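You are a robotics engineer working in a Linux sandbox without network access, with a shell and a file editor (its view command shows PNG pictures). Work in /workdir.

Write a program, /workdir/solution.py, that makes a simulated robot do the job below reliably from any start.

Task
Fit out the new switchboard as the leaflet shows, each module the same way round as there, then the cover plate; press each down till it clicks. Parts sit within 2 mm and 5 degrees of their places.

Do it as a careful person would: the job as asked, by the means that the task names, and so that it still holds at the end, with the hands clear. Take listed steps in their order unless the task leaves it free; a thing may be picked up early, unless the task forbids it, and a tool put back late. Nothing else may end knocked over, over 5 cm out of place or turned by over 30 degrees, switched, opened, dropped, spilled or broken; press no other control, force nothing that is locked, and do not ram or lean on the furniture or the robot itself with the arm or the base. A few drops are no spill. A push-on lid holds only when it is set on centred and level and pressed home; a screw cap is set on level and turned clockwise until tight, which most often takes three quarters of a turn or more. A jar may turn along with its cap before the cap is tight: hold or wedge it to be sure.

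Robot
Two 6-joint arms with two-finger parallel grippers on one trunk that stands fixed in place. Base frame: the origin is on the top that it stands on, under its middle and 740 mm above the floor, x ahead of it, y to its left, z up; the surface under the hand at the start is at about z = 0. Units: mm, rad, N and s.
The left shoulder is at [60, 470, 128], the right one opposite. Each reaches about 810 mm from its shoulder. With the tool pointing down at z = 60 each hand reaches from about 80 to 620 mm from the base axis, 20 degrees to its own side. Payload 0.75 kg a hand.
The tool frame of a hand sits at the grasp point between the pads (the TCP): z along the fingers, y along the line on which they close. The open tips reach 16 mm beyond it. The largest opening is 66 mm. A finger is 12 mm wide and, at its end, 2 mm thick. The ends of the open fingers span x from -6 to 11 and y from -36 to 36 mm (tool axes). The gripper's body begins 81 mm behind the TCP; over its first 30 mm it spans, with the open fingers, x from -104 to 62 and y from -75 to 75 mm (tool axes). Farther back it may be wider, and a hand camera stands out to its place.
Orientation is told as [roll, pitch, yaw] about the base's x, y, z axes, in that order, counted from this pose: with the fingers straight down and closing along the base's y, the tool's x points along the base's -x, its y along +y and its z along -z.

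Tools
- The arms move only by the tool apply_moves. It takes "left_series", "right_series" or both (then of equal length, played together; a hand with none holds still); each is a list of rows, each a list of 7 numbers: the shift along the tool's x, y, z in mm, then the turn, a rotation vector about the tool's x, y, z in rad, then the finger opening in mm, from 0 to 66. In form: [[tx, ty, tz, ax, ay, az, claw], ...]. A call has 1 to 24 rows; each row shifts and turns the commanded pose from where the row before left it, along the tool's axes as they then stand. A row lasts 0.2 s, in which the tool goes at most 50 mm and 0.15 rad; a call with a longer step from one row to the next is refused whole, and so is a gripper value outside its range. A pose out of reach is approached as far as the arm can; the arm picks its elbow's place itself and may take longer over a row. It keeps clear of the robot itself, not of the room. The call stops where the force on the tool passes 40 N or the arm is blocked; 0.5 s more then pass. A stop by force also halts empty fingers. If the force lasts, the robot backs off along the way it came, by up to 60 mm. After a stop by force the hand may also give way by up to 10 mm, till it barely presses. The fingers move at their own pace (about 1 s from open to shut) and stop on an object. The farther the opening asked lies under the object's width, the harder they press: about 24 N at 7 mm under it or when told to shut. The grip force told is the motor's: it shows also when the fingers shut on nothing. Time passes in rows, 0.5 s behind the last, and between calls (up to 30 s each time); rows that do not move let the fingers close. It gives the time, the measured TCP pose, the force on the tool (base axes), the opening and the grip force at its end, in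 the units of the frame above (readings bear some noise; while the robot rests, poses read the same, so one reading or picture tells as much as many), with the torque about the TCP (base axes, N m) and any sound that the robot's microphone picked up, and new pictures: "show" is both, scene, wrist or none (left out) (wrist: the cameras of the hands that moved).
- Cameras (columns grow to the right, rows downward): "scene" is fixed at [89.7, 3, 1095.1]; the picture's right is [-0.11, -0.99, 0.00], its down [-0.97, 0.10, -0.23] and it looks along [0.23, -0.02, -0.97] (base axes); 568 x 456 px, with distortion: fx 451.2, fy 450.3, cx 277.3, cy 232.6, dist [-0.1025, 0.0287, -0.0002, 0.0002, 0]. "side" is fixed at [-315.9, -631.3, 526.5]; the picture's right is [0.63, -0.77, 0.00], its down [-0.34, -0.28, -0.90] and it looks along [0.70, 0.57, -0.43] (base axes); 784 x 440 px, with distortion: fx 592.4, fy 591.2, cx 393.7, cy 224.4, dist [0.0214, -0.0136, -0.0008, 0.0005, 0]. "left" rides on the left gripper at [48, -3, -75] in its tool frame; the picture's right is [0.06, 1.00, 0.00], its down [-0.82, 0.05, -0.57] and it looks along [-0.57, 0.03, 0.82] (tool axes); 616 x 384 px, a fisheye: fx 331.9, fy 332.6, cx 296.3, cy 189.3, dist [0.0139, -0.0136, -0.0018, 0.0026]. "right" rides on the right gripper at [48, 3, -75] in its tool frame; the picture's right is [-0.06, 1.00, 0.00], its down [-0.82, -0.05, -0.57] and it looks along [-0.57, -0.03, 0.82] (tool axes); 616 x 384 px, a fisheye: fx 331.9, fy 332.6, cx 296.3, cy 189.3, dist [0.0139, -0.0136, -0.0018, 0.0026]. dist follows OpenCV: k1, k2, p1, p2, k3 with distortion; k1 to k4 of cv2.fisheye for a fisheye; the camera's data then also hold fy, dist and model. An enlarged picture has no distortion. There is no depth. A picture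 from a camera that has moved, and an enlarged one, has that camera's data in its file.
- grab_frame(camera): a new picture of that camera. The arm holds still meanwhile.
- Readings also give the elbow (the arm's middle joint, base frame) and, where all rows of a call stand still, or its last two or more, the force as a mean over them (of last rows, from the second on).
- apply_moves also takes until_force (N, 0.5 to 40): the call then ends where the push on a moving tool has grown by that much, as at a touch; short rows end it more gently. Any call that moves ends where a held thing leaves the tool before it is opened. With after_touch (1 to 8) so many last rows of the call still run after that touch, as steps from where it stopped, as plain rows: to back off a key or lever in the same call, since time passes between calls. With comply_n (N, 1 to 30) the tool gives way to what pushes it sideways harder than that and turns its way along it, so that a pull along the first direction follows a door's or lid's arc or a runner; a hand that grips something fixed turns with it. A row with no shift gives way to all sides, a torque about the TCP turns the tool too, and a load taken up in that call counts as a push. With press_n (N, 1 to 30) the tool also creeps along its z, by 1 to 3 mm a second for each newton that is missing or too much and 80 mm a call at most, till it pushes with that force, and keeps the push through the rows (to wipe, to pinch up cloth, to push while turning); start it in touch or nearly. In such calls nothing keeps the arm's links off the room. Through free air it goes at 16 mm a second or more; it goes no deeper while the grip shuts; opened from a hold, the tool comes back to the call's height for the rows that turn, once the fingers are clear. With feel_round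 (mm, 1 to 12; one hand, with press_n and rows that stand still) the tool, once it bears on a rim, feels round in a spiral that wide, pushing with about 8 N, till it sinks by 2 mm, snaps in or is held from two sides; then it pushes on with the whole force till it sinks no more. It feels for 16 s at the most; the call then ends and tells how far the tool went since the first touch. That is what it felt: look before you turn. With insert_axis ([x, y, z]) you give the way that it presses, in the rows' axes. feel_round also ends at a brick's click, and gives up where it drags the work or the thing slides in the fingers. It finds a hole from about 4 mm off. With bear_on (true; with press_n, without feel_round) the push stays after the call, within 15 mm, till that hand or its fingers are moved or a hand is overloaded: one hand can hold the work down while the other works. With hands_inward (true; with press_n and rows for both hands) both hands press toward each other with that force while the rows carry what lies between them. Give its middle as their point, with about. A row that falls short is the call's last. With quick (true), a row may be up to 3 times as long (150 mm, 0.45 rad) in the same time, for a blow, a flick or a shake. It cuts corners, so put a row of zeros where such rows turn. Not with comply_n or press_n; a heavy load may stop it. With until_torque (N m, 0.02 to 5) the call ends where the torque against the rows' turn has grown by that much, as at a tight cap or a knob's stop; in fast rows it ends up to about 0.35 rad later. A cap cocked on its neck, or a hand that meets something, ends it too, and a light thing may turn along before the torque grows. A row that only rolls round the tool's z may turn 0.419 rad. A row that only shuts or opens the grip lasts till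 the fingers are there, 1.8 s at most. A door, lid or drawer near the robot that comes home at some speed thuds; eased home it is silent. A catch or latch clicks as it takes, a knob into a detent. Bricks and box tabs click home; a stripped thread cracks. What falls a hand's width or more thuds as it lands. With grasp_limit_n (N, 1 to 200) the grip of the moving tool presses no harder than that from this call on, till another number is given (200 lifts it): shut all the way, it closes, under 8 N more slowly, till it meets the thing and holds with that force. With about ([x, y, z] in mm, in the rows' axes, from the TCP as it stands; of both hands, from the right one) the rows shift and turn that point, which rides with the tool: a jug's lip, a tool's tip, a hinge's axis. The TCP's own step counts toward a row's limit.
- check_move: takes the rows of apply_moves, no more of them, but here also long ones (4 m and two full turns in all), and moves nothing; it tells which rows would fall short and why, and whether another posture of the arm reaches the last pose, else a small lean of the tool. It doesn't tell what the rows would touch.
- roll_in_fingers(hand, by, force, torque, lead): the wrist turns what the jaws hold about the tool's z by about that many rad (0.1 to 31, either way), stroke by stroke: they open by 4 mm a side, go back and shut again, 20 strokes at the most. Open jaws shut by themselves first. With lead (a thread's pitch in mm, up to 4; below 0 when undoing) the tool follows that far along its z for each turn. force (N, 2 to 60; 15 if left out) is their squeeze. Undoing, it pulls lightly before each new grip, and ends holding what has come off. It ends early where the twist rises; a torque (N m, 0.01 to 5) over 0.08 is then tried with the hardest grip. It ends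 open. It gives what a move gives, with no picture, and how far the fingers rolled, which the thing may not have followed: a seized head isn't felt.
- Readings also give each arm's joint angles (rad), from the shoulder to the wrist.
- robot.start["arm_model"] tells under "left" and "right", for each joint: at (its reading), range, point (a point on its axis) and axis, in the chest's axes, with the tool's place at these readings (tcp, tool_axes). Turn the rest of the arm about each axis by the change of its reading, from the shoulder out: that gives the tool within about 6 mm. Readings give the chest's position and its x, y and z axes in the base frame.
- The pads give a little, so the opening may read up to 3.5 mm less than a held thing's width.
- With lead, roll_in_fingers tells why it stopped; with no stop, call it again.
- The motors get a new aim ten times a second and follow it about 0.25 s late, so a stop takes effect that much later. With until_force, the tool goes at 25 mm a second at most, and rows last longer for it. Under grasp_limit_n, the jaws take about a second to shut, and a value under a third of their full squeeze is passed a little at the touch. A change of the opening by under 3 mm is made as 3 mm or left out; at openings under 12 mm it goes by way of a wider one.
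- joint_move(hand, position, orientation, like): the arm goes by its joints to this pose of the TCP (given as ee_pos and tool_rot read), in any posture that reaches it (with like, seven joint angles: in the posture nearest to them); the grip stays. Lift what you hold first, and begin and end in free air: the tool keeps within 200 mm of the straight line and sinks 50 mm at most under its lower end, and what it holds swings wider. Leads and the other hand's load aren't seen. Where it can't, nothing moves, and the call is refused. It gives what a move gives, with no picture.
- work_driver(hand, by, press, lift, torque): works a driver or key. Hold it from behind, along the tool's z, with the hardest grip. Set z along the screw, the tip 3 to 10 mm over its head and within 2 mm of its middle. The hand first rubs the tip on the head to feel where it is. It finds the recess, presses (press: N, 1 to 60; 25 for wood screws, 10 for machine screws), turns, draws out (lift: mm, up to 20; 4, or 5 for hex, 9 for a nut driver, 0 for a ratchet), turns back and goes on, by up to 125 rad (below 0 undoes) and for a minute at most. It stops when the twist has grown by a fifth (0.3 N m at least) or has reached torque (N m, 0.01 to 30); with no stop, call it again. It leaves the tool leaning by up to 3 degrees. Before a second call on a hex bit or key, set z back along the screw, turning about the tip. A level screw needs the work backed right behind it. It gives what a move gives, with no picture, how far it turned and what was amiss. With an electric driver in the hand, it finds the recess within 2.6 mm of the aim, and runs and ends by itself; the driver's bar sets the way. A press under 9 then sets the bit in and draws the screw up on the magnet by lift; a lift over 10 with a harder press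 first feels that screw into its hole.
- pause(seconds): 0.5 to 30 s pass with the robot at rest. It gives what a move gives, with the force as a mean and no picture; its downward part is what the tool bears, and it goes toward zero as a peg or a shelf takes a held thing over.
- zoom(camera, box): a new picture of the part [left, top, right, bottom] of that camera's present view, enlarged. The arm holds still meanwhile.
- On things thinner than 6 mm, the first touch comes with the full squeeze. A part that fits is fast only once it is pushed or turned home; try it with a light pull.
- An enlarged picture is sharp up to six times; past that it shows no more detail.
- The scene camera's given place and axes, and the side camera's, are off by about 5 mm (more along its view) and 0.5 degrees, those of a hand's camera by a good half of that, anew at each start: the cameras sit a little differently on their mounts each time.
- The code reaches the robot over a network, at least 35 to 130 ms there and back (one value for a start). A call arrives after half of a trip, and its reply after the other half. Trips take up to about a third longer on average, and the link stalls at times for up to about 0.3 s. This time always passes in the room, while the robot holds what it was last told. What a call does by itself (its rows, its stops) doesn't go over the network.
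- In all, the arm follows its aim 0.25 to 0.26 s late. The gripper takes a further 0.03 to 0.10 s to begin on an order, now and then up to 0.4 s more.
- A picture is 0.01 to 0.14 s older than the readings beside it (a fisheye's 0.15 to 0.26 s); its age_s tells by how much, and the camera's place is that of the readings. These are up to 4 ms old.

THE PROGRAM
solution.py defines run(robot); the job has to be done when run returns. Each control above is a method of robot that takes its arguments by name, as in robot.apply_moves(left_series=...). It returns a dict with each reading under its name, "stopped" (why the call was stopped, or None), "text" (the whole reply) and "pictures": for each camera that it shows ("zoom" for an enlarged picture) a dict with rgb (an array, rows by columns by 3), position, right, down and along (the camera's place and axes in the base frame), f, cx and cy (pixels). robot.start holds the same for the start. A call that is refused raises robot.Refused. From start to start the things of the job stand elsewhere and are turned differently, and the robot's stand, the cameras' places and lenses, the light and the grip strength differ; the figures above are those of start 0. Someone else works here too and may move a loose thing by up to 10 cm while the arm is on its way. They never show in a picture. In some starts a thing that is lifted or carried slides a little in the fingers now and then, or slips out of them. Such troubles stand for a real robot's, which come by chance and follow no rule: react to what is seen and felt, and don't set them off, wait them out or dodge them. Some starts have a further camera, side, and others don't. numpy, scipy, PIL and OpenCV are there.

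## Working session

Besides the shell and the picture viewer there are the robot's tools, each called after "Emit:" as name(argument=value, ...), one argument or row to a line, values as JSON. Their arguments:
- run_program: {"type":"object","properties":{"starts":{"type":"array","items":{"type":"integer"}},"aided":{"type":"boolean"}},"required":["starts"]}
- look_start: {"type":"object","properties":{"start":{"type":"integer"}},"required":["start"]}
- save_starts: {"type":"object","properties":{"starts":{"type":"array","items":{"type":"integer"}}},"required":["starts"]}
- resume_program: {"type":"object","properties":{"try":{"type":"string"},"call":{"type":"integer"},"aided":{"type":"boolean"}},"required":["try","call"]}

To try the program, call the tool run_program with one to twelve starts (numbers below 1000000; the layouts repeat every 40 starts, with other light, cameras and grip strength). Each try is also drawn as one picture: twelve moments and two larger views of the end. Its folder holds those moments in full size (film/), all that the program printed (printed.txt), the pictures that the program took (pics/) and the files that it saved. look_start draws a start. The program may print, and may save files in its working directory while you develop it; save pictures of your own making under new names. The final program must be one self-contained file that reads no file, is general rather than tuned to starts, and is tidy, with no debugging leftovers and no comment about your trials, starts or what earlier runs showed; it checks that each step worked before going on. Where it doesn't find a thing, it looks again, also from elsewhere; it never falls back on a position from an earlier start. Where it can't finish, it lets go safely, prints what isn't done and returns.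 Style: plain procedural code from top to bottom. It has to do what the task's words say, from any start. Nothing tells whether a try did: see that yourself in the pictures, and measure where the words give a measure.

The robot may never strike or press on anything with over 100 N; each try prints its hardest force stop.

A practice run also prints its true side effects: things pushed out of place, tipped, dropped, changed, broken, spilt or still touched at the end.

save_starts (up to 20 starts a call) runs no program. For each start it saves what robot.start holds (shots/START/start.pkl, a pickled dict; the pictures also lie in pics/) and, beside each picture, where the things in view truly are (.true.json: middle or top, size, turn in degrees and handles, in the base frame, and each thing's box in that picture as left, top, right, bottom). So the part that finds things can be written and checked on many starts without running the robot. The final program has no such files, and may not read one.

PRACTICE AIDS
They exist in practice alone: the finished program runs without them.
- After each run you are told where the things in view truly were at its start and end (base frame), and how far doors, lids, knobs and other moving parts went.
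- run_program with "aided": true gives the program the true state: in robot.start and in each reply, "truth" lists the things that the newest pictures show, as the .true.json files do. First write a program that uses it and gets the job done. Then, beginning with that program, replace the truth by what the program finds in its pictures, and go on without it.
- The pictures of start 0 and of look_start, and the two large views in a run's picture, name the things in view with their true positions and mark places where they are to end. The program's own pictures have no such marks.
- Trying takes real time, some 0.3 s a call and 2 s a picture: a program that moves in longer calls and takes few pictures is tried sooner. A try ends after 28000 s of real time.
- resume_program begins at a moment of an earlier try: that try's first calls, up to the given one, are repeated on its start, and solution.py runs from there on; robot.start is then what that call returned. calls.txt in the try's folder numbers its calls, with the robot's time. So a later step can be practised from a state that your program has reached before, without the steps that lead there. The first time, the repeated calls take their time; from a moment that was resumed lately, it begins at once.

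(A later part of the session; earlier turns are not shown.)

Emit:
run_program(
  starts=[1,5,9,12,13,16,17,18,21,25,37,39],
)

```text
start 1: the program ran to its end; ended at 726 s after 684 calls; force stops 0; side effects: none; picture: runs/019_start1/film.png
truly, at the start (base frame, mm): switchboard box middle [296.0, -33.0, 24.0], turned -168.0 degrees; white switch module middle [421.0, 380.0, 20.0], turned -93.0 degrees; white switch module middle [327.0, 224.0, 20.0], turned -93.0 degrees; white switch module middle [416.0, 274.0, 20.0], turned -93.0 degrees; white switch module middle [335.0, 385.0, 20.0], turned -93.0 degrees; fan regulator module middle [324.0, 164.0, 24.0], turned -93.0 degrees; pilot lamp module middle [418.0, 327.0, 19.0], turned -93.0 degrees; red switch module middle [330.0, 279.0, 20.0], turned -93.0 degrees; socket module middle [410.0, 160.0, 18.0], turned -93.0 degrees; charger module middle [413.0, 219.0, 18.0], turned -93.0 degrees; blank module middle [332.0, 332.0, 18.0], turned -93.0 degrees; cover plate middle [427.0, -418.0, 21.0], turned 160.0 degrees; cover tray middle [338.0, -374.0, 9.0], turned -66.0 degrees; module tray middle [372.0, 268.0, 6.0], turned -93.0 degrees; folded yellow baby t-shirt middle [270.0, -755.0, 30.0], turned -89.0 degrees; folded yellow baby t-shirt middle [278.0, -752.0, 10.0], turned -91.0 degrees
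truly, at the end (base frame, mm): switchboard box middle [297.0, -34.0, 24.0], turned -168.0 degrees; white switch module middle [314.0, -58.0, 45.0], turned -168.0 degrees; white switch module middle [360.0, -48.0, 45.0], turned -168.0 degrees; white switch module middle [337.0, -53.0, 45.0], turned -168.0 degrees; white switch module middle [291.0, -63.0, 45.0], turned -168.0 degrees; fan regulator module middle [256.0, -70.0, 49.0], turned -168.0 degrees; pilot lamp module middle [346.0, 17.0, 44.0], turned -168.0 degrees; red switch module middle [323.0, 12.0, 45.0], turned -168.0 degrees; socket module middle [288.0, 4.0, 43.0], turned -168.0 degrees; charger module middle [254.0, -3.0, 43.0], turned -168.0 degrees; blank module middle [231.0, -8.0, 43.0], turned -168.0 degrees; cover plate middle [295.0, -28.0, 51.0], turned 12.0 degrees; cover tray middle [338.0, -374.0, 9.0], turned -66.0 degrees; module tray middle [372.0, 268.0, 6.0], turned -93.0 degrees; folded yellow baby t-shirt middle [270.0, -755.0, 30.0], turned -89.0 degrees; folded yellow baby t-shirt middle [278.0, -752.0, 10.0], turned -91.0 degrees

start 5: the program ran to its end; ended at 807 s after 750 calls; force stops 0; side effects: none; picture: runs/019_start5/film.png
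truly, at the start (base frame, mm): switchboard box middle [349.0, -54.0, 24.0], turned 4.0 degrees; white switch module middle [430.0, 386.0, 20.0], turned -95.0 degrees; white switch module middle [331.0, 232.0, 20.0], turned -95.0 degrees; white switch module middle [421.0, 280.0, 20.0], turned -95.0 degrees; white switch module middle [344.0, 393.0, 20.0], turned -95.0 degrees; fan regulator module middle [326.0, 173.0, 24.0], turned -95.0 degrees; pilot lamp module middle [426.0, 333.0, 19.0], turned -95.0 degrees; red switch module middle [335.0, 287.0, 20.0], turned -95.0 degrees; socket module middle [412.0, 166.0, 18.0], turned -95.0 degrees; charger module middle [417.0, 225.0, 18.0], turned -95.0 degrees; blank module middle [340.0, 340.0, 18.0], turned -95.0 degrees; cover plate middle [291.0, -362.0, 19.0], turned 35.0 degrees; module tray middle [378.0, 275.0, 6.0], turned -95.0 degrees; switchboard leaflet middle [621.0, -20.0, 133.0], turned -88.0 degrees; cover tray middle [375.0, -370.0, 9.0], turned -102.0 degrees
truly, at the end (base frame, mm): switchboard box middle [349.0, -53.0, 24.0], turned 5.0 degrees; white switch module middle [358.0, -25.0, 45.0], turned 5.0 degrees; white switch module middle [312.0, -29.0, 45.0], turned 5.0 degrees; white switch module middle [288.0, -31.0, 45.0], turned 5.0 degrees; white switch module middle [335.0, -27.0, 45.0], turned 5.0 degrees; fan regulator module middle [394.0, -22.0, 49.0], turned 5.0 degrees; pilot lamp module middle [294.0, -97.0, 44.0], turned 5.0 degrees; red switch module middle [317.0, -95.0, 45.0], turned 5.0 degrees; socket module middle [352.0, -92.0, 43.0], turned 5.0 degrees; charger module middle [387.0, -89.0, 43.0], turned 5.0 degrees; blank module middle [411.0, -87.0, 43.0],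 turned 5.0 degrees; cover plate middle [349.0, -59.0, 51.0], turned 5.0 degrees; cover tray middle [375.0, -370.0, 9.0], turned -102.0 degrees; module tray middle [378.0, 275.0, 6.0], turned -95.0 degrees; folded yellow baby t-shirt middle [270.0, -755.0, 30.0], turned -89.0 degrees; folded yellow baby t-shirt middle [278.0, -752.0, 10.0], turned -91.0 degrees

start 9: the program ran to its end; ended at 652 s after 622 calls; force stops 0; side effects: none; picture: runs/019_start9/film.png
truly, at the start (base frame, mm): switchboard box middle [299.0, -27.0, 24.0], turned -77.0 degrees; white switch module middle [426.0, 392.0, 20.0], turned -89.0 degrees; white switch module middle [343.0, 230.0, 20.0], turned -89.0 degrees; white switch module middle [428.0, 286.0, 20.0], turned -89.0 degrees; white switch module middle [340.0, 391.0, 20.0], turned -89.0 degrees; fan regulator module middle [344.0, 170.0, 24.0], turned -89.0 degrees; pilot lamp module middle [427.0, 339.0, 19.0], turned -89.0 degrees; red switch module middle [342.0, 285.0, 20.0], turned -89.0 degrees; socket module middle [430.0, 171.0, 18.0], turned -89.0 degrees; charger module middle [429.0, 231.0, 18.0], turned -89.0 degrees; blank module middle [341.0, 338.0, 18.0], turned -89.0 degrees; cover plate middle [299.0, -396.0, 19.0], turned -80.0 degrees; cover tray middle [302.0, -344.0, 9.0], turned -73.0 degrees; module tray middle [385.0, 277.0, 6.0], turned -89.0 degrees; folded yellow baby t-shirt middle [270.0, -755.0, 30.0], turned -89.0 degrees; folded yellow baby t-shirt middle [278.0, -752.0, 10.0], turned -91.0 degrees
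truly, at the end (base frame, mm): switchboard box middle [299.0, -26.0, 24.0], turned -77.0 degrees; white switch module middle [328.0, -32.0, 45.0], turned -77.0 degrees; white switch module middle [317.0, 14.0, 45.0], turned -77.0 degrees; white switch module middle [312.0, 37.0, 45.0], turned -77.0 degrees; white switch module middle [323.0, -9.0, 45.0], turned -77.0 degrees; fan regulator module middle [336.0, -66.0, 49.0], turned -77.0 degrees; pilot lamp module middle [248.0, 22.0, 44.0], turned -77.0 degrees; red switch module middle [253.0, -1.0, 45.0], turned -77.0 degrees; socket module middle [261.0, -35.0, 43.0], turned -77.0 degrees; charger module middle [269.0, -69.0, 43.0], turned -77.0 degrees; blank module middle [274.0, -92.0, 43.0], turned -77.0 degrees; cover plate middle [293.0, -28.0, 51.0], turned 103.0 degrees; cover tray middle [302.0, -344.0, 9.0], turned -73.0 degrees; module tray middle [385.0, 277.0, 6.0], turned -89.0 degrees; folded yellow baby t-shirt middle [270.0, -755.0, 30.0], turned -89.0 degrees; folded yellow baby t-shirt middle [278.0, -752.0, 10.0], turned -91.0 degrees

start 12: the program ran to its end; ended at 647 s after 553 calls; force stops 0; side effects: none; picture: runs/019_start12/film.png
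truly, at the start (base frame, mm): switchboard box middle [195.0, 25.0, 24.0], turned 103.0 degrees; white switch module middle [313.0, 435.0, 20.0], turned -90.0 degrees; white switch module middle [227.0, 274.0, 20.0], turned -90.0 degrees; white switch module middle [313.0, 329.0, 20.0], turned -90.0 degrees; white switch module middle [227.0, 435.0, 20.0], turned -90.0 degrees; fan regulator module middle [227.0, 214.0, 24.0], turned -90.0 degrees; pilot lamp module middle [313.0, 382.0, 19.0], turned -90.0 degrees; red switch module middle [227.0, 329.0, 20.0], turned -90.0 degrees; socket module middle [313.0, 214.0, 18.0], turned -90.0 degrees; charger module middle [313.0, 274.0, 18.0], turned -90.0 degrees; blank module middle [227.0, 382.0, 18.0], turned -90.0 degrees; cover plate middle [260.0, -344.0, 21.0], turned -28.0 degrees; module tray middle [270.0, 320.0, 6.0], turned -90.0 degrees; cover tray middle [264.0, -278.0, 9.0], turned -78.0 degrees; folded yellow baby t-shirt middle [170.0, -705.0, 30.0], turned -89.0 degrees; folded yellow baby t-shirt middle [178.0, -702.0, 10.0], turned -91.0 degrees
truly, at the end (base frame, mm): switchboard box middle [195.0, 25.0, 24.0], turned 103.0 degrees; white switch module middle [166.0, 31.0, 45.0], turned 103.0 degrees; white switch module middle [171.0, 8.0, 45.0], turned 103.0 degrees; white switch module middle [181.0, -38.0, 45.0], turned 103.0 degrees; white switch module middle [176.0, -15.0, 45.0], turned 103.0 degrees; fan regulator module middle [158.0, 65.0, 49.0], turned 103.0 degrees; pilot lamp module middle [246.0, -23.0, 44.0], turned 103.0 degrees; red switch module middle [241.0, 0.0, 45.0], turned 103.0 degrees; socket module middle [233.0, 34.0, 43.0], turned 103.0 degrees; charger module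 middle [225.0, 68.0, 43.0], turned 103.0 degrees; blank module middle [220.0, 91.0, 43.0], turned 103.0 degrees; cover plate middle [201.0, 27.0, 51.0], turned -77.0 degrees; module tray middle [270.0, 320.0, 6.0], turned -90.0 degrees; cover tray middle [264.0, -278.0, 9.0], turned -78.0 degrees; folded yellow baby t-shirt middle [170.0, -705.0, 30.0], turned -89.0 degrees; folded yellow baby t-shirt middle [178.0, -702.0, 10.0], turned -91.0 degrees

start 13: the program ran to its end; ended at 649 s after 586 calls; force stops 0; side effects: none; picture: runs/019_start13/film.png
truly, at the start (base frame, mm): switchboard box middle [251.0, -32.0, 24.0], turned -69.0 degrees; white switch module middle [410.0, 410.0, 20.0], turned -86.0 degrees; white switch module middle [337.0, 243.0, 20.0], turned -86.0 degrees; white switch module middle [418.0, 304.0, 20.0], turned -86.0 degrees; white switch module middle [325.0, 404.0, 20.0], turned -86.0 degrees; fan regulator module middle [341.0, 183.0, 24.0], turned -86.0 degrees; pilot lamp module middle [414.0, 357.0, 19.0], turned -86.0 degrees; red switch module middle [333.0, 298.0, 20.0], turned -86.0 degrees; socket module middle [427.0, 190.0, 18.0], turned -86.0 degrees; charger module middle [422.0, 250.0, 18.0], turned -86.0 degrees; blank module middle [329.0, 351.0, 18.0], turned -86.0 degrees; cover plate middle [441.0, -391.0, 21.0], turned 105.0 degrees; cover tray middle [354.0, -344.0, 9.0], turned -72.0 degrees; folded yellow baby t-shirt middle [270.0, -755.0, 30.0], turned -89.0 degrees; folded yellow baby t-shirt middle [278.0, -752.0, 10.0], turned -91.0 degrees; module tray middle [376.0, 292.0, 6.0], turned -86.0 degrees
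truly, at the end (base frame, mm): switchboard box middle [251.0, -33.0, 24.0], turned -69.0 degrees; white switch module middle [281.0, -34.0, 45.0], turned -69.0 degrees; white switch module middle [255.0, 32.0, 45.0], turned -69.0 degrees; white switch module middle [264.0, 10.0, 45.0], turned -69.0 degrees; white switch module middle [272.0, -12.0, 45.0], turned -69.0 degrees; fan regulator module middle [293.0, -67.0, 49.0], turned -69.0 degrees; pilot lamp module middle [194.0, 8.0, 44.0], turned -69.0 degrees; red switch module middle [202.0, -14.0, 45.0], turned -69.0 degrees; socket module middle [215.0, -47.0, 43.0], turned -69.0 degrees; charger module middle [228.0, -80.0, 43.0], turned -69.0 degrees; blank module middle [236.0, -101.0, 43.0], turned -69.0 degrees; cover plate middle [246.0, -35.0, 51.0], turned -69.0 degrees; cover tray middle [354.0, -344.0, 9.0], turned -72.0 degrees; module tray middle [376.0, 292.0, 6.0], turned -86.0 degrees; folded yellow baby t-shirt middle [270.0, -755.0, 30.0], turned -89.0 degrees; folded yellow baby t-shirt middle [278.0, -752.0, 10.0], turned -91.0 degrees

start 16: the program ran to its end; ended at 804 s after 663 calls; force stops 0; side effects: none; picture: runs/019_start16/film.png
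truly, at the start (base frame, mm): switchboard box middle [312.0, -38.0, 24.0], turned -156.0 degrees; white switch module middle [424.0, 402.0, 20.0], turned -88.0 degrees; white switch module middle [344.0, 238.0, 20.0], turned -88.0 degrees; white switch module middle [428.0, 296.0, 20.0], turned -88.0 degrees; white switch module middle [339.0, 399.0, 20.0], turned -88.0 degrees; fan regulator module middle [346.0, 178.0, 24.0], turned -88.0 degrees; pilot lamp module middle [426.0, 349.0, 19.0], turned -88.0 degrees; red switch module middle [342.0, 293.0, 20.0], turned -88.0 degrees; socket module middle [432.0, 181.0, 18.0], turned -88.0 degrees; charger module middle [430.0, 241.0, 18.0], turned -88.0 degrees; blank module middle [340.0, 346.0, 18.0], turned -88.0 degrees; cover plate middle [386.0, -410.0, 18.0], turned 9.0 degrees; cover tray middle [321.0, -362.0, 9.0], turned -87.0 degrees; module tray middle [386.0, 286.0, 6.0], turned -88.0 degrees; folded yellow baby t-shirt middle [270.0, -755.0, 30.0], turned -89.0 degrees; folded yellow baby t-shirt middle [278.0, -752.0, 10.0], turned -91.0 degrees
truly, at the end (base frame, mm): switchboard box middle [312.0, -38.0, 24.0], turned -156.0 degrees; white switch module middle [334.0, -58.0, 45.0], turned -156.0 degrees; white switch module middle [377.0, -39.0, 45.0], turned -156.0 degrees; white switch module middle [356.0, -49.0, 45.0], turned -156.0 degrees; white switch module middle [313.0, -68.0, 45.0], turned -156.0 degrees; fan regulator module middle [280.0, -82.0, 49.0], turned -156.0 degrees; pilot lamp module middle [350.0, 21.0, 44.0], turned -157.0 degrees; red switch module middle [329.0, 12.0, 45.0], turned -156.0 degrees; socket module middle [297.0, -3.0, 43.0], turned -156.0 degrees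; charger module middle [264.0, -17.0, 43.0], turned -156.0 degrees; blank module middle [243.0, -26.0, 43.0], turned -156.0 degrees; cover plate middle [310.0, -33.0, 51.0], turned -156.0 degrees; cover tray middle [321.0, -362.0, 9.0], turned -87.0 degrees; module tray middle [386.0, 286.0, 6.0], turned -88.0 degrees; folded yellow baby t-shirt middle [270.0, -755.0, 30.0], turned -89.0 degrees; folded yellow baby t-shirt middle [278.0, -752.0, 10.0], turned -91.0 degrees

start 17: the program ran to its end; ended at 525 s after 494 calls; force stops 0; side effects: none; picture: runs/019_start17/film.png
truly, at the start (base frame, mm): switchboard box middle [235.0, -22.0, 24.0], turned -149.0 degrees; white switch module middle [430.0, 389.0, 20.0], turned -88.0 degrees; white switch module middle [349.0, 225.0, 20.0], turned -88.0 degrees; white switch module middle [433.0, 283.0, 20.0], turned -88.0 degrees; white switch module middle [344.0, 386.0, 20.0], turned -88.0 degrees; fan regulator module middle [351.0, 165.0, 24.0], turned -88.0 degrees; pilot lamp module middle [432.0, 336.0, 19.0], turned -88.0 degrees; red switch module middle [347.0, 280.0, 20.0], turned -88.0 degrees; socket module middle [437.0, 168.0, 18.0], turned -88.0 degrees; charger module middle [435.0, 228.0, 18.0], turned -88.0 degrees; blank module middle [346.0, 333.0, 18.0], turned -88.0 degrees; cover plate middle [232.0, -294.0, 18.0], turned -40.0 degrees; module tray middle [391.0, 273.0, 6.0], turned -88.0 degrees; switchboard leaflet middle [621.0, -106.0, 133.0], turned -92.0 degrees; cover tray middle [307.0, -339.0, 9.0], turned -109.0 degrees
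truly, at the end (base frame, mm): switchboard box middle [235.0, -22.0, 24.0], turned -149.0 degrees; white switch module middle [279.0, -28.0, 45.0], turned -149.0 degrees; white switch module middle [299.0, -16.0, 45.0], turned -149.0 degrees; white switch module middle [238.0, -52.0, 45.0], turned -149.0 degrees; white switch module middle [258.0, -40.0, 45.0], turned -149.0 degrees; fan regulator module middle [208.0, -70.0, 49.0], turned -149.0 degrees; pilot lamp module middle [265.0, 41.0, 44.0], turned -149.0 degrees; red switch module middle [245.0, 29.0, 45.0], turned -149.0 degrees; socket module middle [215.0, 11.0, 43.0], turned -150.0 degrees; charger module middle [184.0, -7.0, 43.0], turned -149.0 degrees; blank module middle [164.0, -19.0, 43.0], turned -149.0 degrees; cover plate middle [232.0, -17.0, 51.0], turned 31.0 degrees; cover tray middle [307.0, -339.0, 9.0], turned -109.0 degrees; module tray middle [391.0, 273.0, 6.0], turned -88.0 degrees; folded yellow baby t-shirt middle [270.0, -755.0, 30.0], turned -89.0 degrees; folded yellow baby t-shirt middle [278.0, -752.0, 10.0], turned -91.0 degrees

start 18: the program ran to its end; ended at 567 s after 542 calls; force stops 0; side effects: none; picture: runs/019_start18/film.png
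truly, at the start (base frame, mm): switchboard box middle [275.0, 59.0, 24.0], turned -11.0 degrees; white switch module middle [303.0, 454.0, 20.0], turned -85.0 degrees; white switch module middle [231.0, 286.0, 20.0], turned -85.0 degrees; white switch module middle [312.0, 349.0, 20.0], turned -85.0 degrees; white switch module middle [217.0, 446.0, 20.0], turned -85.0 degrees; fan regulator module middle [237.0, 226.0, 24.0], turned -85.0 degrees; pilot lamp module middle [307.0, 401.0, 19.0], turned -85.0 degrees; red switch module middle [227.0, 341.0, 20.0], turned -85.0 degrees; socket module middle [322.0, 234.0, 18.0], turned -85.0 degrees; charger module middle [317.0, 294.0, 18.0], turned -85.0 degrees; blank module middle [222.0, 394.0, 18.0], turned -85.0 degrees; cover plate middle [223.0, -304.0, 19.0], turned -155.0 degrees; module tray middle [270.0, 336.0, 6.0], turned -85.0 degrees; cover tray middle [243.0, -255.0, 9.0], turned -93.0 degrees; folded yellow baby t-shirt middle [170.0, -705.0, 30.0], turned -89.0 degrees; folded yellow baby t-shirt middle [178.0, -702.0, 10.0], turned -91.0 degrees
truly, at the end (base frame, mm): switchboard box middle [275.0, 68.0, 24.0], turned -15.0 degrees; white switch module middle [293.0, 92.0, 45.0], turned -15.0 degrees; white switch module middle [270.0, 97.0, 45.0], turned -15.0 degrees; white switch module middle [225.0, 109.0, 45.0], turned -15.0 degrees; white switch module middle [247.0, 103.0, 45.0], turned -15.0 degrees; fan regulator module middle [327.0, 83.0, 49.0], turned -15.0 degrees; pilot lamp module middle [208.0, 46.0, 46.0], turned -15.0 degrees; red switch module middle [231.0, 40.0, 45.0], turned -14.0 degrees; socket module middle [265.0, 31.0, 43.0], turned -15.0 degrees; charger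 module middle [299.0, 22.0, 43.0], turned -15.0 degrees; blank module middle [322.0, 16.0, 43.0], turned -15.0 degrees; cover plate middle [273.0, 63.0, 51.0], turned 165.0 degrees; module tray middle [270.0, 336.0, 6.0], turned -85.0 degrees; cover tray middle [243.0, -255.0, 9.0], turned -93.0 degrees; folded yellow baby t-shirt middle [170.0, -705.0, 30.0], turned -89.0 degrees; folded yellow baby t-shirt middle [178.0, -702.0, 10.0], turned -91.0 degrees

start 21: the program ran to its end; ended at 725 s after 623 calls; force stops 0; side effects: none; picture: runs/019_start21/film.png
truly, at the start (base frame, mm): switchboard box middle [368.0, -45.0, 24.0], turned 91.0 degrees; white switch module middle [450.0, 377.0, 20.0], turned -91.0 degrees; white switch module middle [362.0, 217.0, 20.0], turned -91.0 degrees; white switch module middle [449.0, 271.0, 20.0], turned -91.0 degrees; white switch module middle [364.0, 378.0, 20.0], turned -91.0 degrees; fan regulator module middle [362.0, 157.0, 24.0], turned -91.0 degrees; pilot lamp module middle [449.0, 324.0, 19.0], turned -91.0 degrees; red switch module middle [363.0, 272.0, 20.0], turned -91.0 degrees; socket module middle [447.0, 156.0, 18.0], turned -91.0 degrees; charger module middle [448.0, 216.0, 18.0], turned -91.0 degrees; blank module middle [363.0, 325.0, 18.0], turned -91.0 degrees; cover plate middle [285.0, -330.0, 21.0], turned 3.0 degrees; module tray middle [405.0, 263.0, 6.0], turned -91.0 degrees; switchboard leaflet middle [632.0, -73.0, 133.0], turned -90.0 degrees; cover tray middle [336.0, -334.0, 9.0], turned -112.0 degrees
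truly, at the end (base frame, mm): switchboard box middle [368.0, -45.0, 24.0], turned 91.0 degrees; white switch module middle [342.0, -105.0, 45.0], turned 91.0 degrees; white switch module middle [341.0, -34.0, 45.0], turned 91.0 degrees; white switch module middle [341.0, -58.0, 45.0], turned 91.0 degrees; white switch module middle [342.0, -81.0, 45.0], turned 91.0 degrees; fan regulator module middle [340.0, 1.0, 49.0], turned 91.0 degrees; pilot lamp module middle [408.0, -103.0, 44.0], turned 91.0 degrees; red switch module middle [408.0, -80.0, 45.0], turned 91.0 degrees; socket module middle [407.0, -44.0, 43.0], turned 91.0 degrees; charger module middle [406.0, -9.0, 43.0], turned 91.0 degrees; blank module middle [406.0, 14.0, 43.0], turned 91.0 degrees; cover plate middle [374.0, -45.0, 51.0], turned 91.0 degrees; cover tray middle [336.0, -334.0, 9.0], turned -112.0 degrees; module tray middle [406.0, 263.0, 6.0], turned -91.0 degrees; folded yellow baby t-shirt middle [270.0, -755.0, 30.0], turned -89.0 degrees; folded yellow baby t-shirt middle [278.0, -752.0, 10.0], turned -91.0 degrees

start 25: the program ran to its end; ended at 1033 s after 791 calls; force stops 0; side effects: none; picture: runs/019_start25/film.png
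truly, at the start (base frame, mm): switchboard box middle [261.0, 21.0, 24.0], turned -165.0 degrees; white switch module middle [316.0, 442.0, 20.0], turned -89.0 degrees; white switch module middle [234.0, 279.0, 20.0], turned -89.0 degrees; white switch module middle [318.0, 336.0, 20.0], turned -89.0 degrees; white switch module middle [230.0, 440.0, 20.0], turned -89.0 degrees; fan regulator module middle [235.0, 219.0, 24.0], turned -89.0 degrees; pilot lamp module middle [317.0, 389.0, 19.0], turned -89.0 degrees; red switch module middle [232.0, 334.0, 20.0], turned -89.0 degrees; socket module middle [321.0, 221.0, 18.0], turned -89.0 degrees; charger module middle [320.0, 281.0, 18.0], turned -89.0 degrees; blank module middle [231.0, 387.0, 18.0], turned -89.0 degrees; cover plate middle [175.0, -248.0, 22.0], turned 133.0 degrees; module tray middle [276.0, 326.0, 6.0], turned -89.0 degrees; cover tray middle [223.0, -253.0, 9.0], turned -85.0 degrees; folded yellow baby t-shirt middle [170.0, -705.0, 30.0], turned -89.0 degrees; folded yellow baby t-shirt middle [178.0, -702.0, 10.0], turned -91.0 degrees
truly, at the end (base frame, mm): switchboard box middle [247.0, 24.0, 24.0], turned -168.0 degrees; white switch module middle [242.0, -5.0, 45.0], turned -168.0 degrees; white switch module middle [265.0, 0.0, 45.0], turned -168.0 degrees; white switch module middle [311.0, 10.0, 45.0], turned -168.0 degrees; white switch module middle [288.0, 5.0, 45.0], turned -168.0 degrees; fan regulator module middle [207.0, -12.0, 49.0], turned -168.0 degrees; pilot lamp module middle [296.0, 75.0, 44.0], turned -168.0 degrees; red switch module middle [273.0, 70.0, 45.0], turned -167.0 degrees; socket module middle [239.0, 62.0, 43.0], turned -168.0 degrees; charger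 module middle [205.0, 55.0, 43.0], turned -168.0 degrees; blank module middle [212.0, 415.0, 15.0], turned -102.0 degrees; cover plate middle [175.0, -248.0, 22.0], turned 133.0 degrees; module tray middle [266.0, 326.0, 6.0], turned -88.0 degrees; cover tray middle [223.0, -253.0, 9.0], turned -85.0 degrees; folded yellow baby t-shirt middle [170.0, -705.0, 30.0], turned -89.0 degrees; folded yellow baby t-shirt middle [178.0, -702.0, 10.0], turned -91.0 degrees
Not done: module 10 (blank), the modules after it and the cover plate are not fitted

start 37: the program ran to its end; ended at 808 s after 662 calls; force stops 0; side effects: none; picture: runs/019_start37/film.png
truly, at the start (base frame, mm): switchboard box middle [204.0, 52.0, 24.0], turned -178.0 degrees; white switch module middle [334.0, 438.0, 20.0], turned -99.0 degrees; white switch module middle [225.0, 292.0, 20.0], turned -99.0 degrees; white switch module middle [318.0, 334.0, 20.0], turned -99.0 degrees; white switch module middle [249.0, 451.0, 20.0], turned -99.0 degrees; fan regulator module middle [216.0, 233.0, 24.0], turned -99.0 degrees; pilot lamp module middle [326.0, 386.0, 19.0], turned -99.0 degrees; red switch module middle [233.0, 347.0, 20.0], turned -99.0 degrees; socket module middle [301.0, 220.0, 18.0], turned -99.0 degrees; charger module middle [310.0, 279.0, 18.0], turned -99.0 degrees; blank module middle [241.0, 399.0, 18.0], turned -99.0 degrees; cover plate middle [262.0, -295.0, 22.0], turned 56.0 degrees; module tray middle [274.0, 331.0, 6.0], turned -99.0 degrees; folded yellow baby t-shirt middle [170.0, -705.0, 30.0], turned -89.0 degrees; folded yellow baby t-shirt middle [178.0, -702.0, 10.0], turned -91.0 degrees; cover tray middle [262.0, -207.0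, 9.0], turned -87.0 degrees
truly, at the end (base frame, mm): switchboard box middle [156.0, 61.0, 24.0], turned 156.0 degrees; white switch module middle [199.0, 13.0, 45.0], turned 156.0 degrees; white switch module middle [135.0, 41.0, 45.0], turned 157.0 degrees; white switch module middle [178.0, 22.0, 45.0], turned 156.0 degrees; white switch module middle [156.0, 32.0, 45.0], turned 156.0 degrees; fan regulator module middle [102.0, 55.0, 49.0], turned 156.0 degrees; pilot lamp module middle [226.0, 73.0, 44.0], turned 156.0 degrees; red switch module middle [204.0, 83.0, 45.0], turned 156.0 degrees; socket module middle [172.0, 97.0, 43.0], turned 156.0 degrees; charger module middle [140.0, 111.0, 43.0], turned 156.0 degrees; blank module middle [118.0, 120.0, 58.0], turned 156.0 degrees; cover plate middle [262.0, -295.0, 22.0], turned 56.0 degrees; module tray middle [274.0, 331.0, 6.0], turned -99.0 degrees; cover tray middle [262.0, -207.0, 9.0], turned -87.0 degrees; folded yellow baby t-shirt middle [170.0, -705.0, 30.0], turned -89.0 degrees; folded yellow baby t-shirt middle [178.0, -702.0, 10.0], turned -91.0 degrees
Not done: module 10 (blank), the modules after it and the cover plate are not fitted

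start 39: the program ran to its end; ended at 692 s after 639 calls; force stops 0; side effects: none; picture: runs/019_start39/film.png
truly, at the start (base frame, mm): switchboard box middle [187.0, 13.0, 24.0], turned 3.0 degrees; white switch module middle [302.0, 434.0, 20.0], turned -91.0 degrees; white switch module middle [214.0, 274.0, 20.0], turned -91.0 degrees; white switch module middle [301.0, 328.0, 20.0], turned -91.0 degrees; white switch module middle [216.0, 435.0, 20.0], turned -91.0 degrees; fan regulator module middle [213.0, 214.0, 24.0], turned -91.0 degrees; pilot lamp module middle [301.0, 381.0, 19.0], turned -91.0 degrees; red switch module middle [215.0, 329.0, 20.0], turned -91.0 degrees; socket module middle [299.0, 213.0, 18.0], turned -91.0 degrees; charger module middle [300.0, 273.0, 18.0], turned -91.0 degrees; blank module middle [215.0, 382.0, 18.0], turned -91.0 degrees; cover plate middle [77.0, -224.0, 17.0], turned -54.0 degrees; module tray middle [257.0, 320.0, 6.0], turned -91.0 degrees; cover tray middle [178.0, -234.0, 9.0], turned -98.0 degrees; folded yellow baby t-shirt middle [120.0, -705.0, 30.0], turned -89.0 degrees; folded yellow baby t-shirt middle [128.0, -702.0, 10.0], turned -91.0 degrees
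truly, at the end (base frame, mm): switchboard box middle [187.0, 13.0, 24.0], turned 3.0 degrees; white switch module middle [197.0, 40.0, 45.0], turned 3.0 degrees; white switch module middle [174.0, 39.0, 45.0], turned 3.0 degrees; white switch module middle [127.0, 37.0, 45.0], turned 3.0 degrees; white switch module middle [150.0, 38.0, 45.0], turned 3.0 degrees; fan regulator module middle [233.0, 42.0, 49.0], turned 3.0 degrees; pilot lamp module middle [130.0, -29.0, 44.0], turned 3.0 degrees; red switch module middle [154.0, -28.0, 45.0], turned 3.0 degrees; socket module middle [189.0, -26.0, 43.0], turned 3.0 degrees; charger module middle [224.0, -25.0, 43.0], turned 3.0 degrees; blank module middle [248.0, -23.0, 43.0], turned 3.0 degrees; cover plate middle [187.0, 7.0, 51.0], turned 3.0 degrees; module tray middle [257.0, 320.0, 6.0], turned -91.0 degrees; cover tray middle [178.0, -234.0, 9.0], turned -98.0 degrees; folded yellow baby t-shirt middle [120.0, -705.0, 30.0], turned -89.0 degrees; folded yellow baby t-shirt middle [128.0, -702.0, 10.0], turned -91.0 degrees
```

```bash
cd /workdir && ls && ls runs | tail -20 && wc -l src/*.py && cat dev/sum.py
```

```text
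__pycache__
build.sh
dev
pics
runs
shots
solution.py
src
start0
v
017_start20
017_start21
017_start3
017_start37
017_start39
017_start5
017_start7
018_start12
019_start1
019_start12
019_start13
019_start16
019_start17
019_start18
019_start21
019_start25
019_start37
019_start39
019_start5
019_start9
   97 src/a_geom.py
  178 src/b_shapes.py
  225 src/c_vision.py
  159 src/d_motion.py
  138 src/e_finding.py
  165 src/f_handling.py
  322 src/g_job.py
 1284 total
import sys,glob,re
for d in sorted(glob.glob('/workdir/runs/%s_*'%sys.argv[1]),key=lambda d:int(d.split('start')[-1])):
    t=open(d+'/trace.txt').read(); r=open(d+'/replies.txt').read()
    c=lambda p:len(re.findall(p,t))
    odd=[(m[0],m[1][:45]) for m in re.findall(r'^(#\d+).* \| ((?!heard: snap$).*)$',r,re.M)]
    print(d.split('/')[-1],'steps',c('STEP \d+ \w+ True'),'cover',c('COVER \w+ True'),'ledge',c('set_on_ledge'),'graspF',c('grasp \w+ \w+ False'),'confN',c('confirm_module \w+ None'),'lineF',c('line_up \w+ False'),'line',c('line_up'),'feed',c('feed_in'),'press',c('press_on'),'calls',r.count('\n'),'obsF',c('observe False'),'putback',c('put_back'),odd[:6])
```

```bash
cd /workdir && cat src/f_handling.py
```

```text
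# ---------------------------------------------------------------- handling
# A grip is the tool's pose over the point of a part where the fingertips are to be. The
# fingers close along the part's y (crosswise: along its x), and the tool may lean about
# that line to reach farther.

TIP_HALF = 8.5
LEANS = (0, 0.13, -0.13, 0.26, -0.26, 0.38, -0.38)
GRIPS = [frame(TIP_HALF * abs(np.sin(lean)) * UP, turn(flip * UP) @ turn((0, lean, 0)) @ DOWN_AXES) @ frame(-TIP)
         for lean in LEANS for flip in (0, np.pi)]
CROSS_GRIPS = [flat(0, 0, 0, np.pi / 2) @ grip for grip in GRIPS[:10]]
HAND_CORNERS = np.array([(-104, -40, -100), (-104, 40, -100), (62, -75, -100), (62, 75, -100)], float)
RAIL_ENDS = np.array([(0, -75, -95), (0, 75, -95)], float)
CARRY = 128.0


def lifted(pose, height):
    return pose @ frame((0, 0, height))


def strain(arm, pose, grip):
    """How awkward it is to hold a part at this pose and a little above; 50 or more is too much."""
    tool = lifted(pose, 22) @ grip
    stretch, bearing, _ = wrist_of(arm, tool)
    roll = wrap(bearing + arm.side * yaw_of(tool @ frame(axes=DOWN_AXES)))
    corners = apply(tool, HAND_CORNERS)
    from_foot = np.linalg.norm((apply(tool, RAIL_ENDS) - arm.points[1])[:, :2], axis=1).min()
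    return (max(0, (stretch - 560) / 20) ** 2 + 3 * max(0, stretch - 596) + max(0, (200 - stretch) / 10) ** 2
            + max(0, (bearing - 1.24) / 0.05) ** 2 + 1500 * max(0, bearing - 1.315)
            + max(0, (138 - from_foot) / 4.5) ** 2
            + 500 * max(0, abs(roll) - 2.8) + 10 * (1 + grip[2, 2]) + 0.3 * grip[2, 0]
            + max(0, corners[:, 0].max() - 500) / 30 + max(0, np.abs(corners[:, 1]).max() - 545) / 10
            + max(0, 120 - np.linalg.norm(corners[:, :2], axis=1).min()) / 10)


def best_grip(arm, source, target, grips=GRIPS):
    return min(((strain(arm, source, grip) + strain(arm, target, grip), grip) for grip in grips),
               key=lambda entry: entry[0])


def grasp(arm, part, pose, grip, tips, width, others=()):
    """Takes a part by its width, with the fingertips `tips` above its origin, and lifts it."""
    arm.claw = width + 16
    for height, near, tries in ((22, 2.5, 4), (tips + 1.5, 0, 1), (tips, 1.3 if tips > 0 else 2, 3)):
        for _ in range(tries):
            goal = lifted(pose, height) @ grip
            if height == tips and norm((goal - arm.pose)[:2, 3]) < 3 and abs((goal - arm.pose)[2, 3]) < near:
                break
            free = move(arm, goal, 20.0 if height > 20 else 7.0)
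            result = fit(look(arm), part, pose, STEADY, others=others)
            if not free or result["share"] < 0.6 or result["marks"] < 0.35 or arm.pose[2, 3] > goal[2, 3] + 12:
                ease(arm)
                return False
            pose = result["pose"]
            if norm((lifted(pose, height) @ grip - arm.pose)[:2, 3]) < near:
                break
    held = inverse(arm.pose) @ pose
    held[1, 3] = 0
    set_claw(arm, 0)
    if abs(arm.gap - width + 1.2) > 2.8:
        set_claw(arm, width + 16)
        return False
    arm.load = SimpleNamespace(part=part, pose=held, gripped=held, width=width, source=pose)
    rise(arm, CARRY)
    return holding(arm)


def holding(arm):
    if arm.load and (arm.gap < arm.load.width - 4.5 or arm.squeeze < 4):
        arm.load = None
    return arm.load is not None


def release(arm, room):
    ease(arm)
    set_claw(arm, arm.load.width + room)
    arm.load = None


def put_back(arm):
    """Sets the held part down where it was taken."""
    rise(arm, CARRY)
    for height, stride in ((CARRY - 20 - arm.load.source[2, 3], 45.0), (20, 15.0), (6, 7.0), (-2, 4.0)):
        move(arm, lifted(arm.load.source, height) @ inverse(arm.load.pose), stride)
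    release(arm, 16)
    rise(arm, CARRY)


def offset_from(arm, target):
    """The held part's pose as seen from its target on the box."""
    return inverse(arm.box @ target) @ arm.pose @ arm.load.pose


def hold_over(arm, target, height, stride=45.0):
    offset = offset_from(arm, target)
    if height - 2.5 < offset[2, 3] < height:
        height = offset[2, 3]
    return move(arm, lifted(arm.box @ target, height) @ inverse(arm.load.pose), stride)


def observe(arm, filled):
    """Sees the held part and the box in one picture."""
    view = look(arm)
    return (holding(arm) and sight_load(arm, view, [(BOXES[filled], arm.box)])
            and sight_box(arm, view, filled, carried(arm)))


def sideways_miss(arm, target, corners):
    return np.abs(apply(offset_from(arm, target), corners) - corners)[:, :2].max()


def line_up(arm, filled, target, corners, stages):
    """Brings the held part down over its target by stages of (height, allowed miss)."""
    for height, allowed in stages:
        for attempt in range(8):
            hold_over(arm, target, height, 45.0 if allowed > 3 else 7.0)
            if not observe(arm, filled):
                return False
            if (sideways_miss(arm, target, corners) < allowed + 0.15 * attempt
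                    and offset_from(arm, target)[2, 3] < height + 2.5 + allowed):
                break
        else:
            return False
    return True


def feed_in(arm, target, corners, rim, depth):
    """Lowers the held part by small steps, centring it with each, till it is `depth` past the
    rim that it has to pass. Where it bears on that rim, it is rubbed round in a small circle."""
    rubs = 0
    for attempt in range(22):
        height = offset_from(arm, target)[2, 3]
        if height < rim - depth or not holding(arm) or rubs > 7:
            break
        rubs += height < rim + 1.5 and arm.force > 9
        astray = rim + 1.5 < height < rim + 7 and sideways_miss(arm, target, corners) > 1 + 0.05 * attempt
        aside = 0.2 * rubs * np.array([np.cos(2.2 * rubs), np.sin(2.2 * rubs), 0])
        step = 0 if astray or arm.force > 9 + 0.4 * attempt else np.clip(height - rim, 3.5, 6)
        hold_over(arm, target @ frame(aside), height - step, 5.0)
    return holding(arm) and offset_from(arm, target)[2, 3] < rim - depth


def press(arm, depth, most):
    """Goes down by the depth and then presses harder and harder, up to `most` N, till it clicks."""
    free = move(arm, shifted(arm.pose, -depth * UP), 6.0)
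    for _ in range(14):
        if arm.clicked or not free or arm.force > most:
            break
        free = push(arm, 3.5)
    ease(arm)
    return arm.clicked


def press_on(arm, spot, grip):
    """Presses with the lowest corner of the shut fingers on a spot close below them."""
    corner = TIP - (TIP_HALF * np.sign(round(grip[2, 0], 2)), 0, 0)
    pose = frame(spot[:3, 3], spot[:3, :3] @ grip[:3, :3]) @ frame(-corner)
    move(arm, shifted(pose, 20 * UP), 20.0)
    set_claw(arm, 0)
    for _ in range(3):
        move(arm, shifted(pose, 7 * UP), 8.0)
        if norm((pose - arm.pose)[:2, 3]) < 2.5:
            break
    return press(arm, arm.pose[2, 3] - pose[2, 3] + 3, 33)
```

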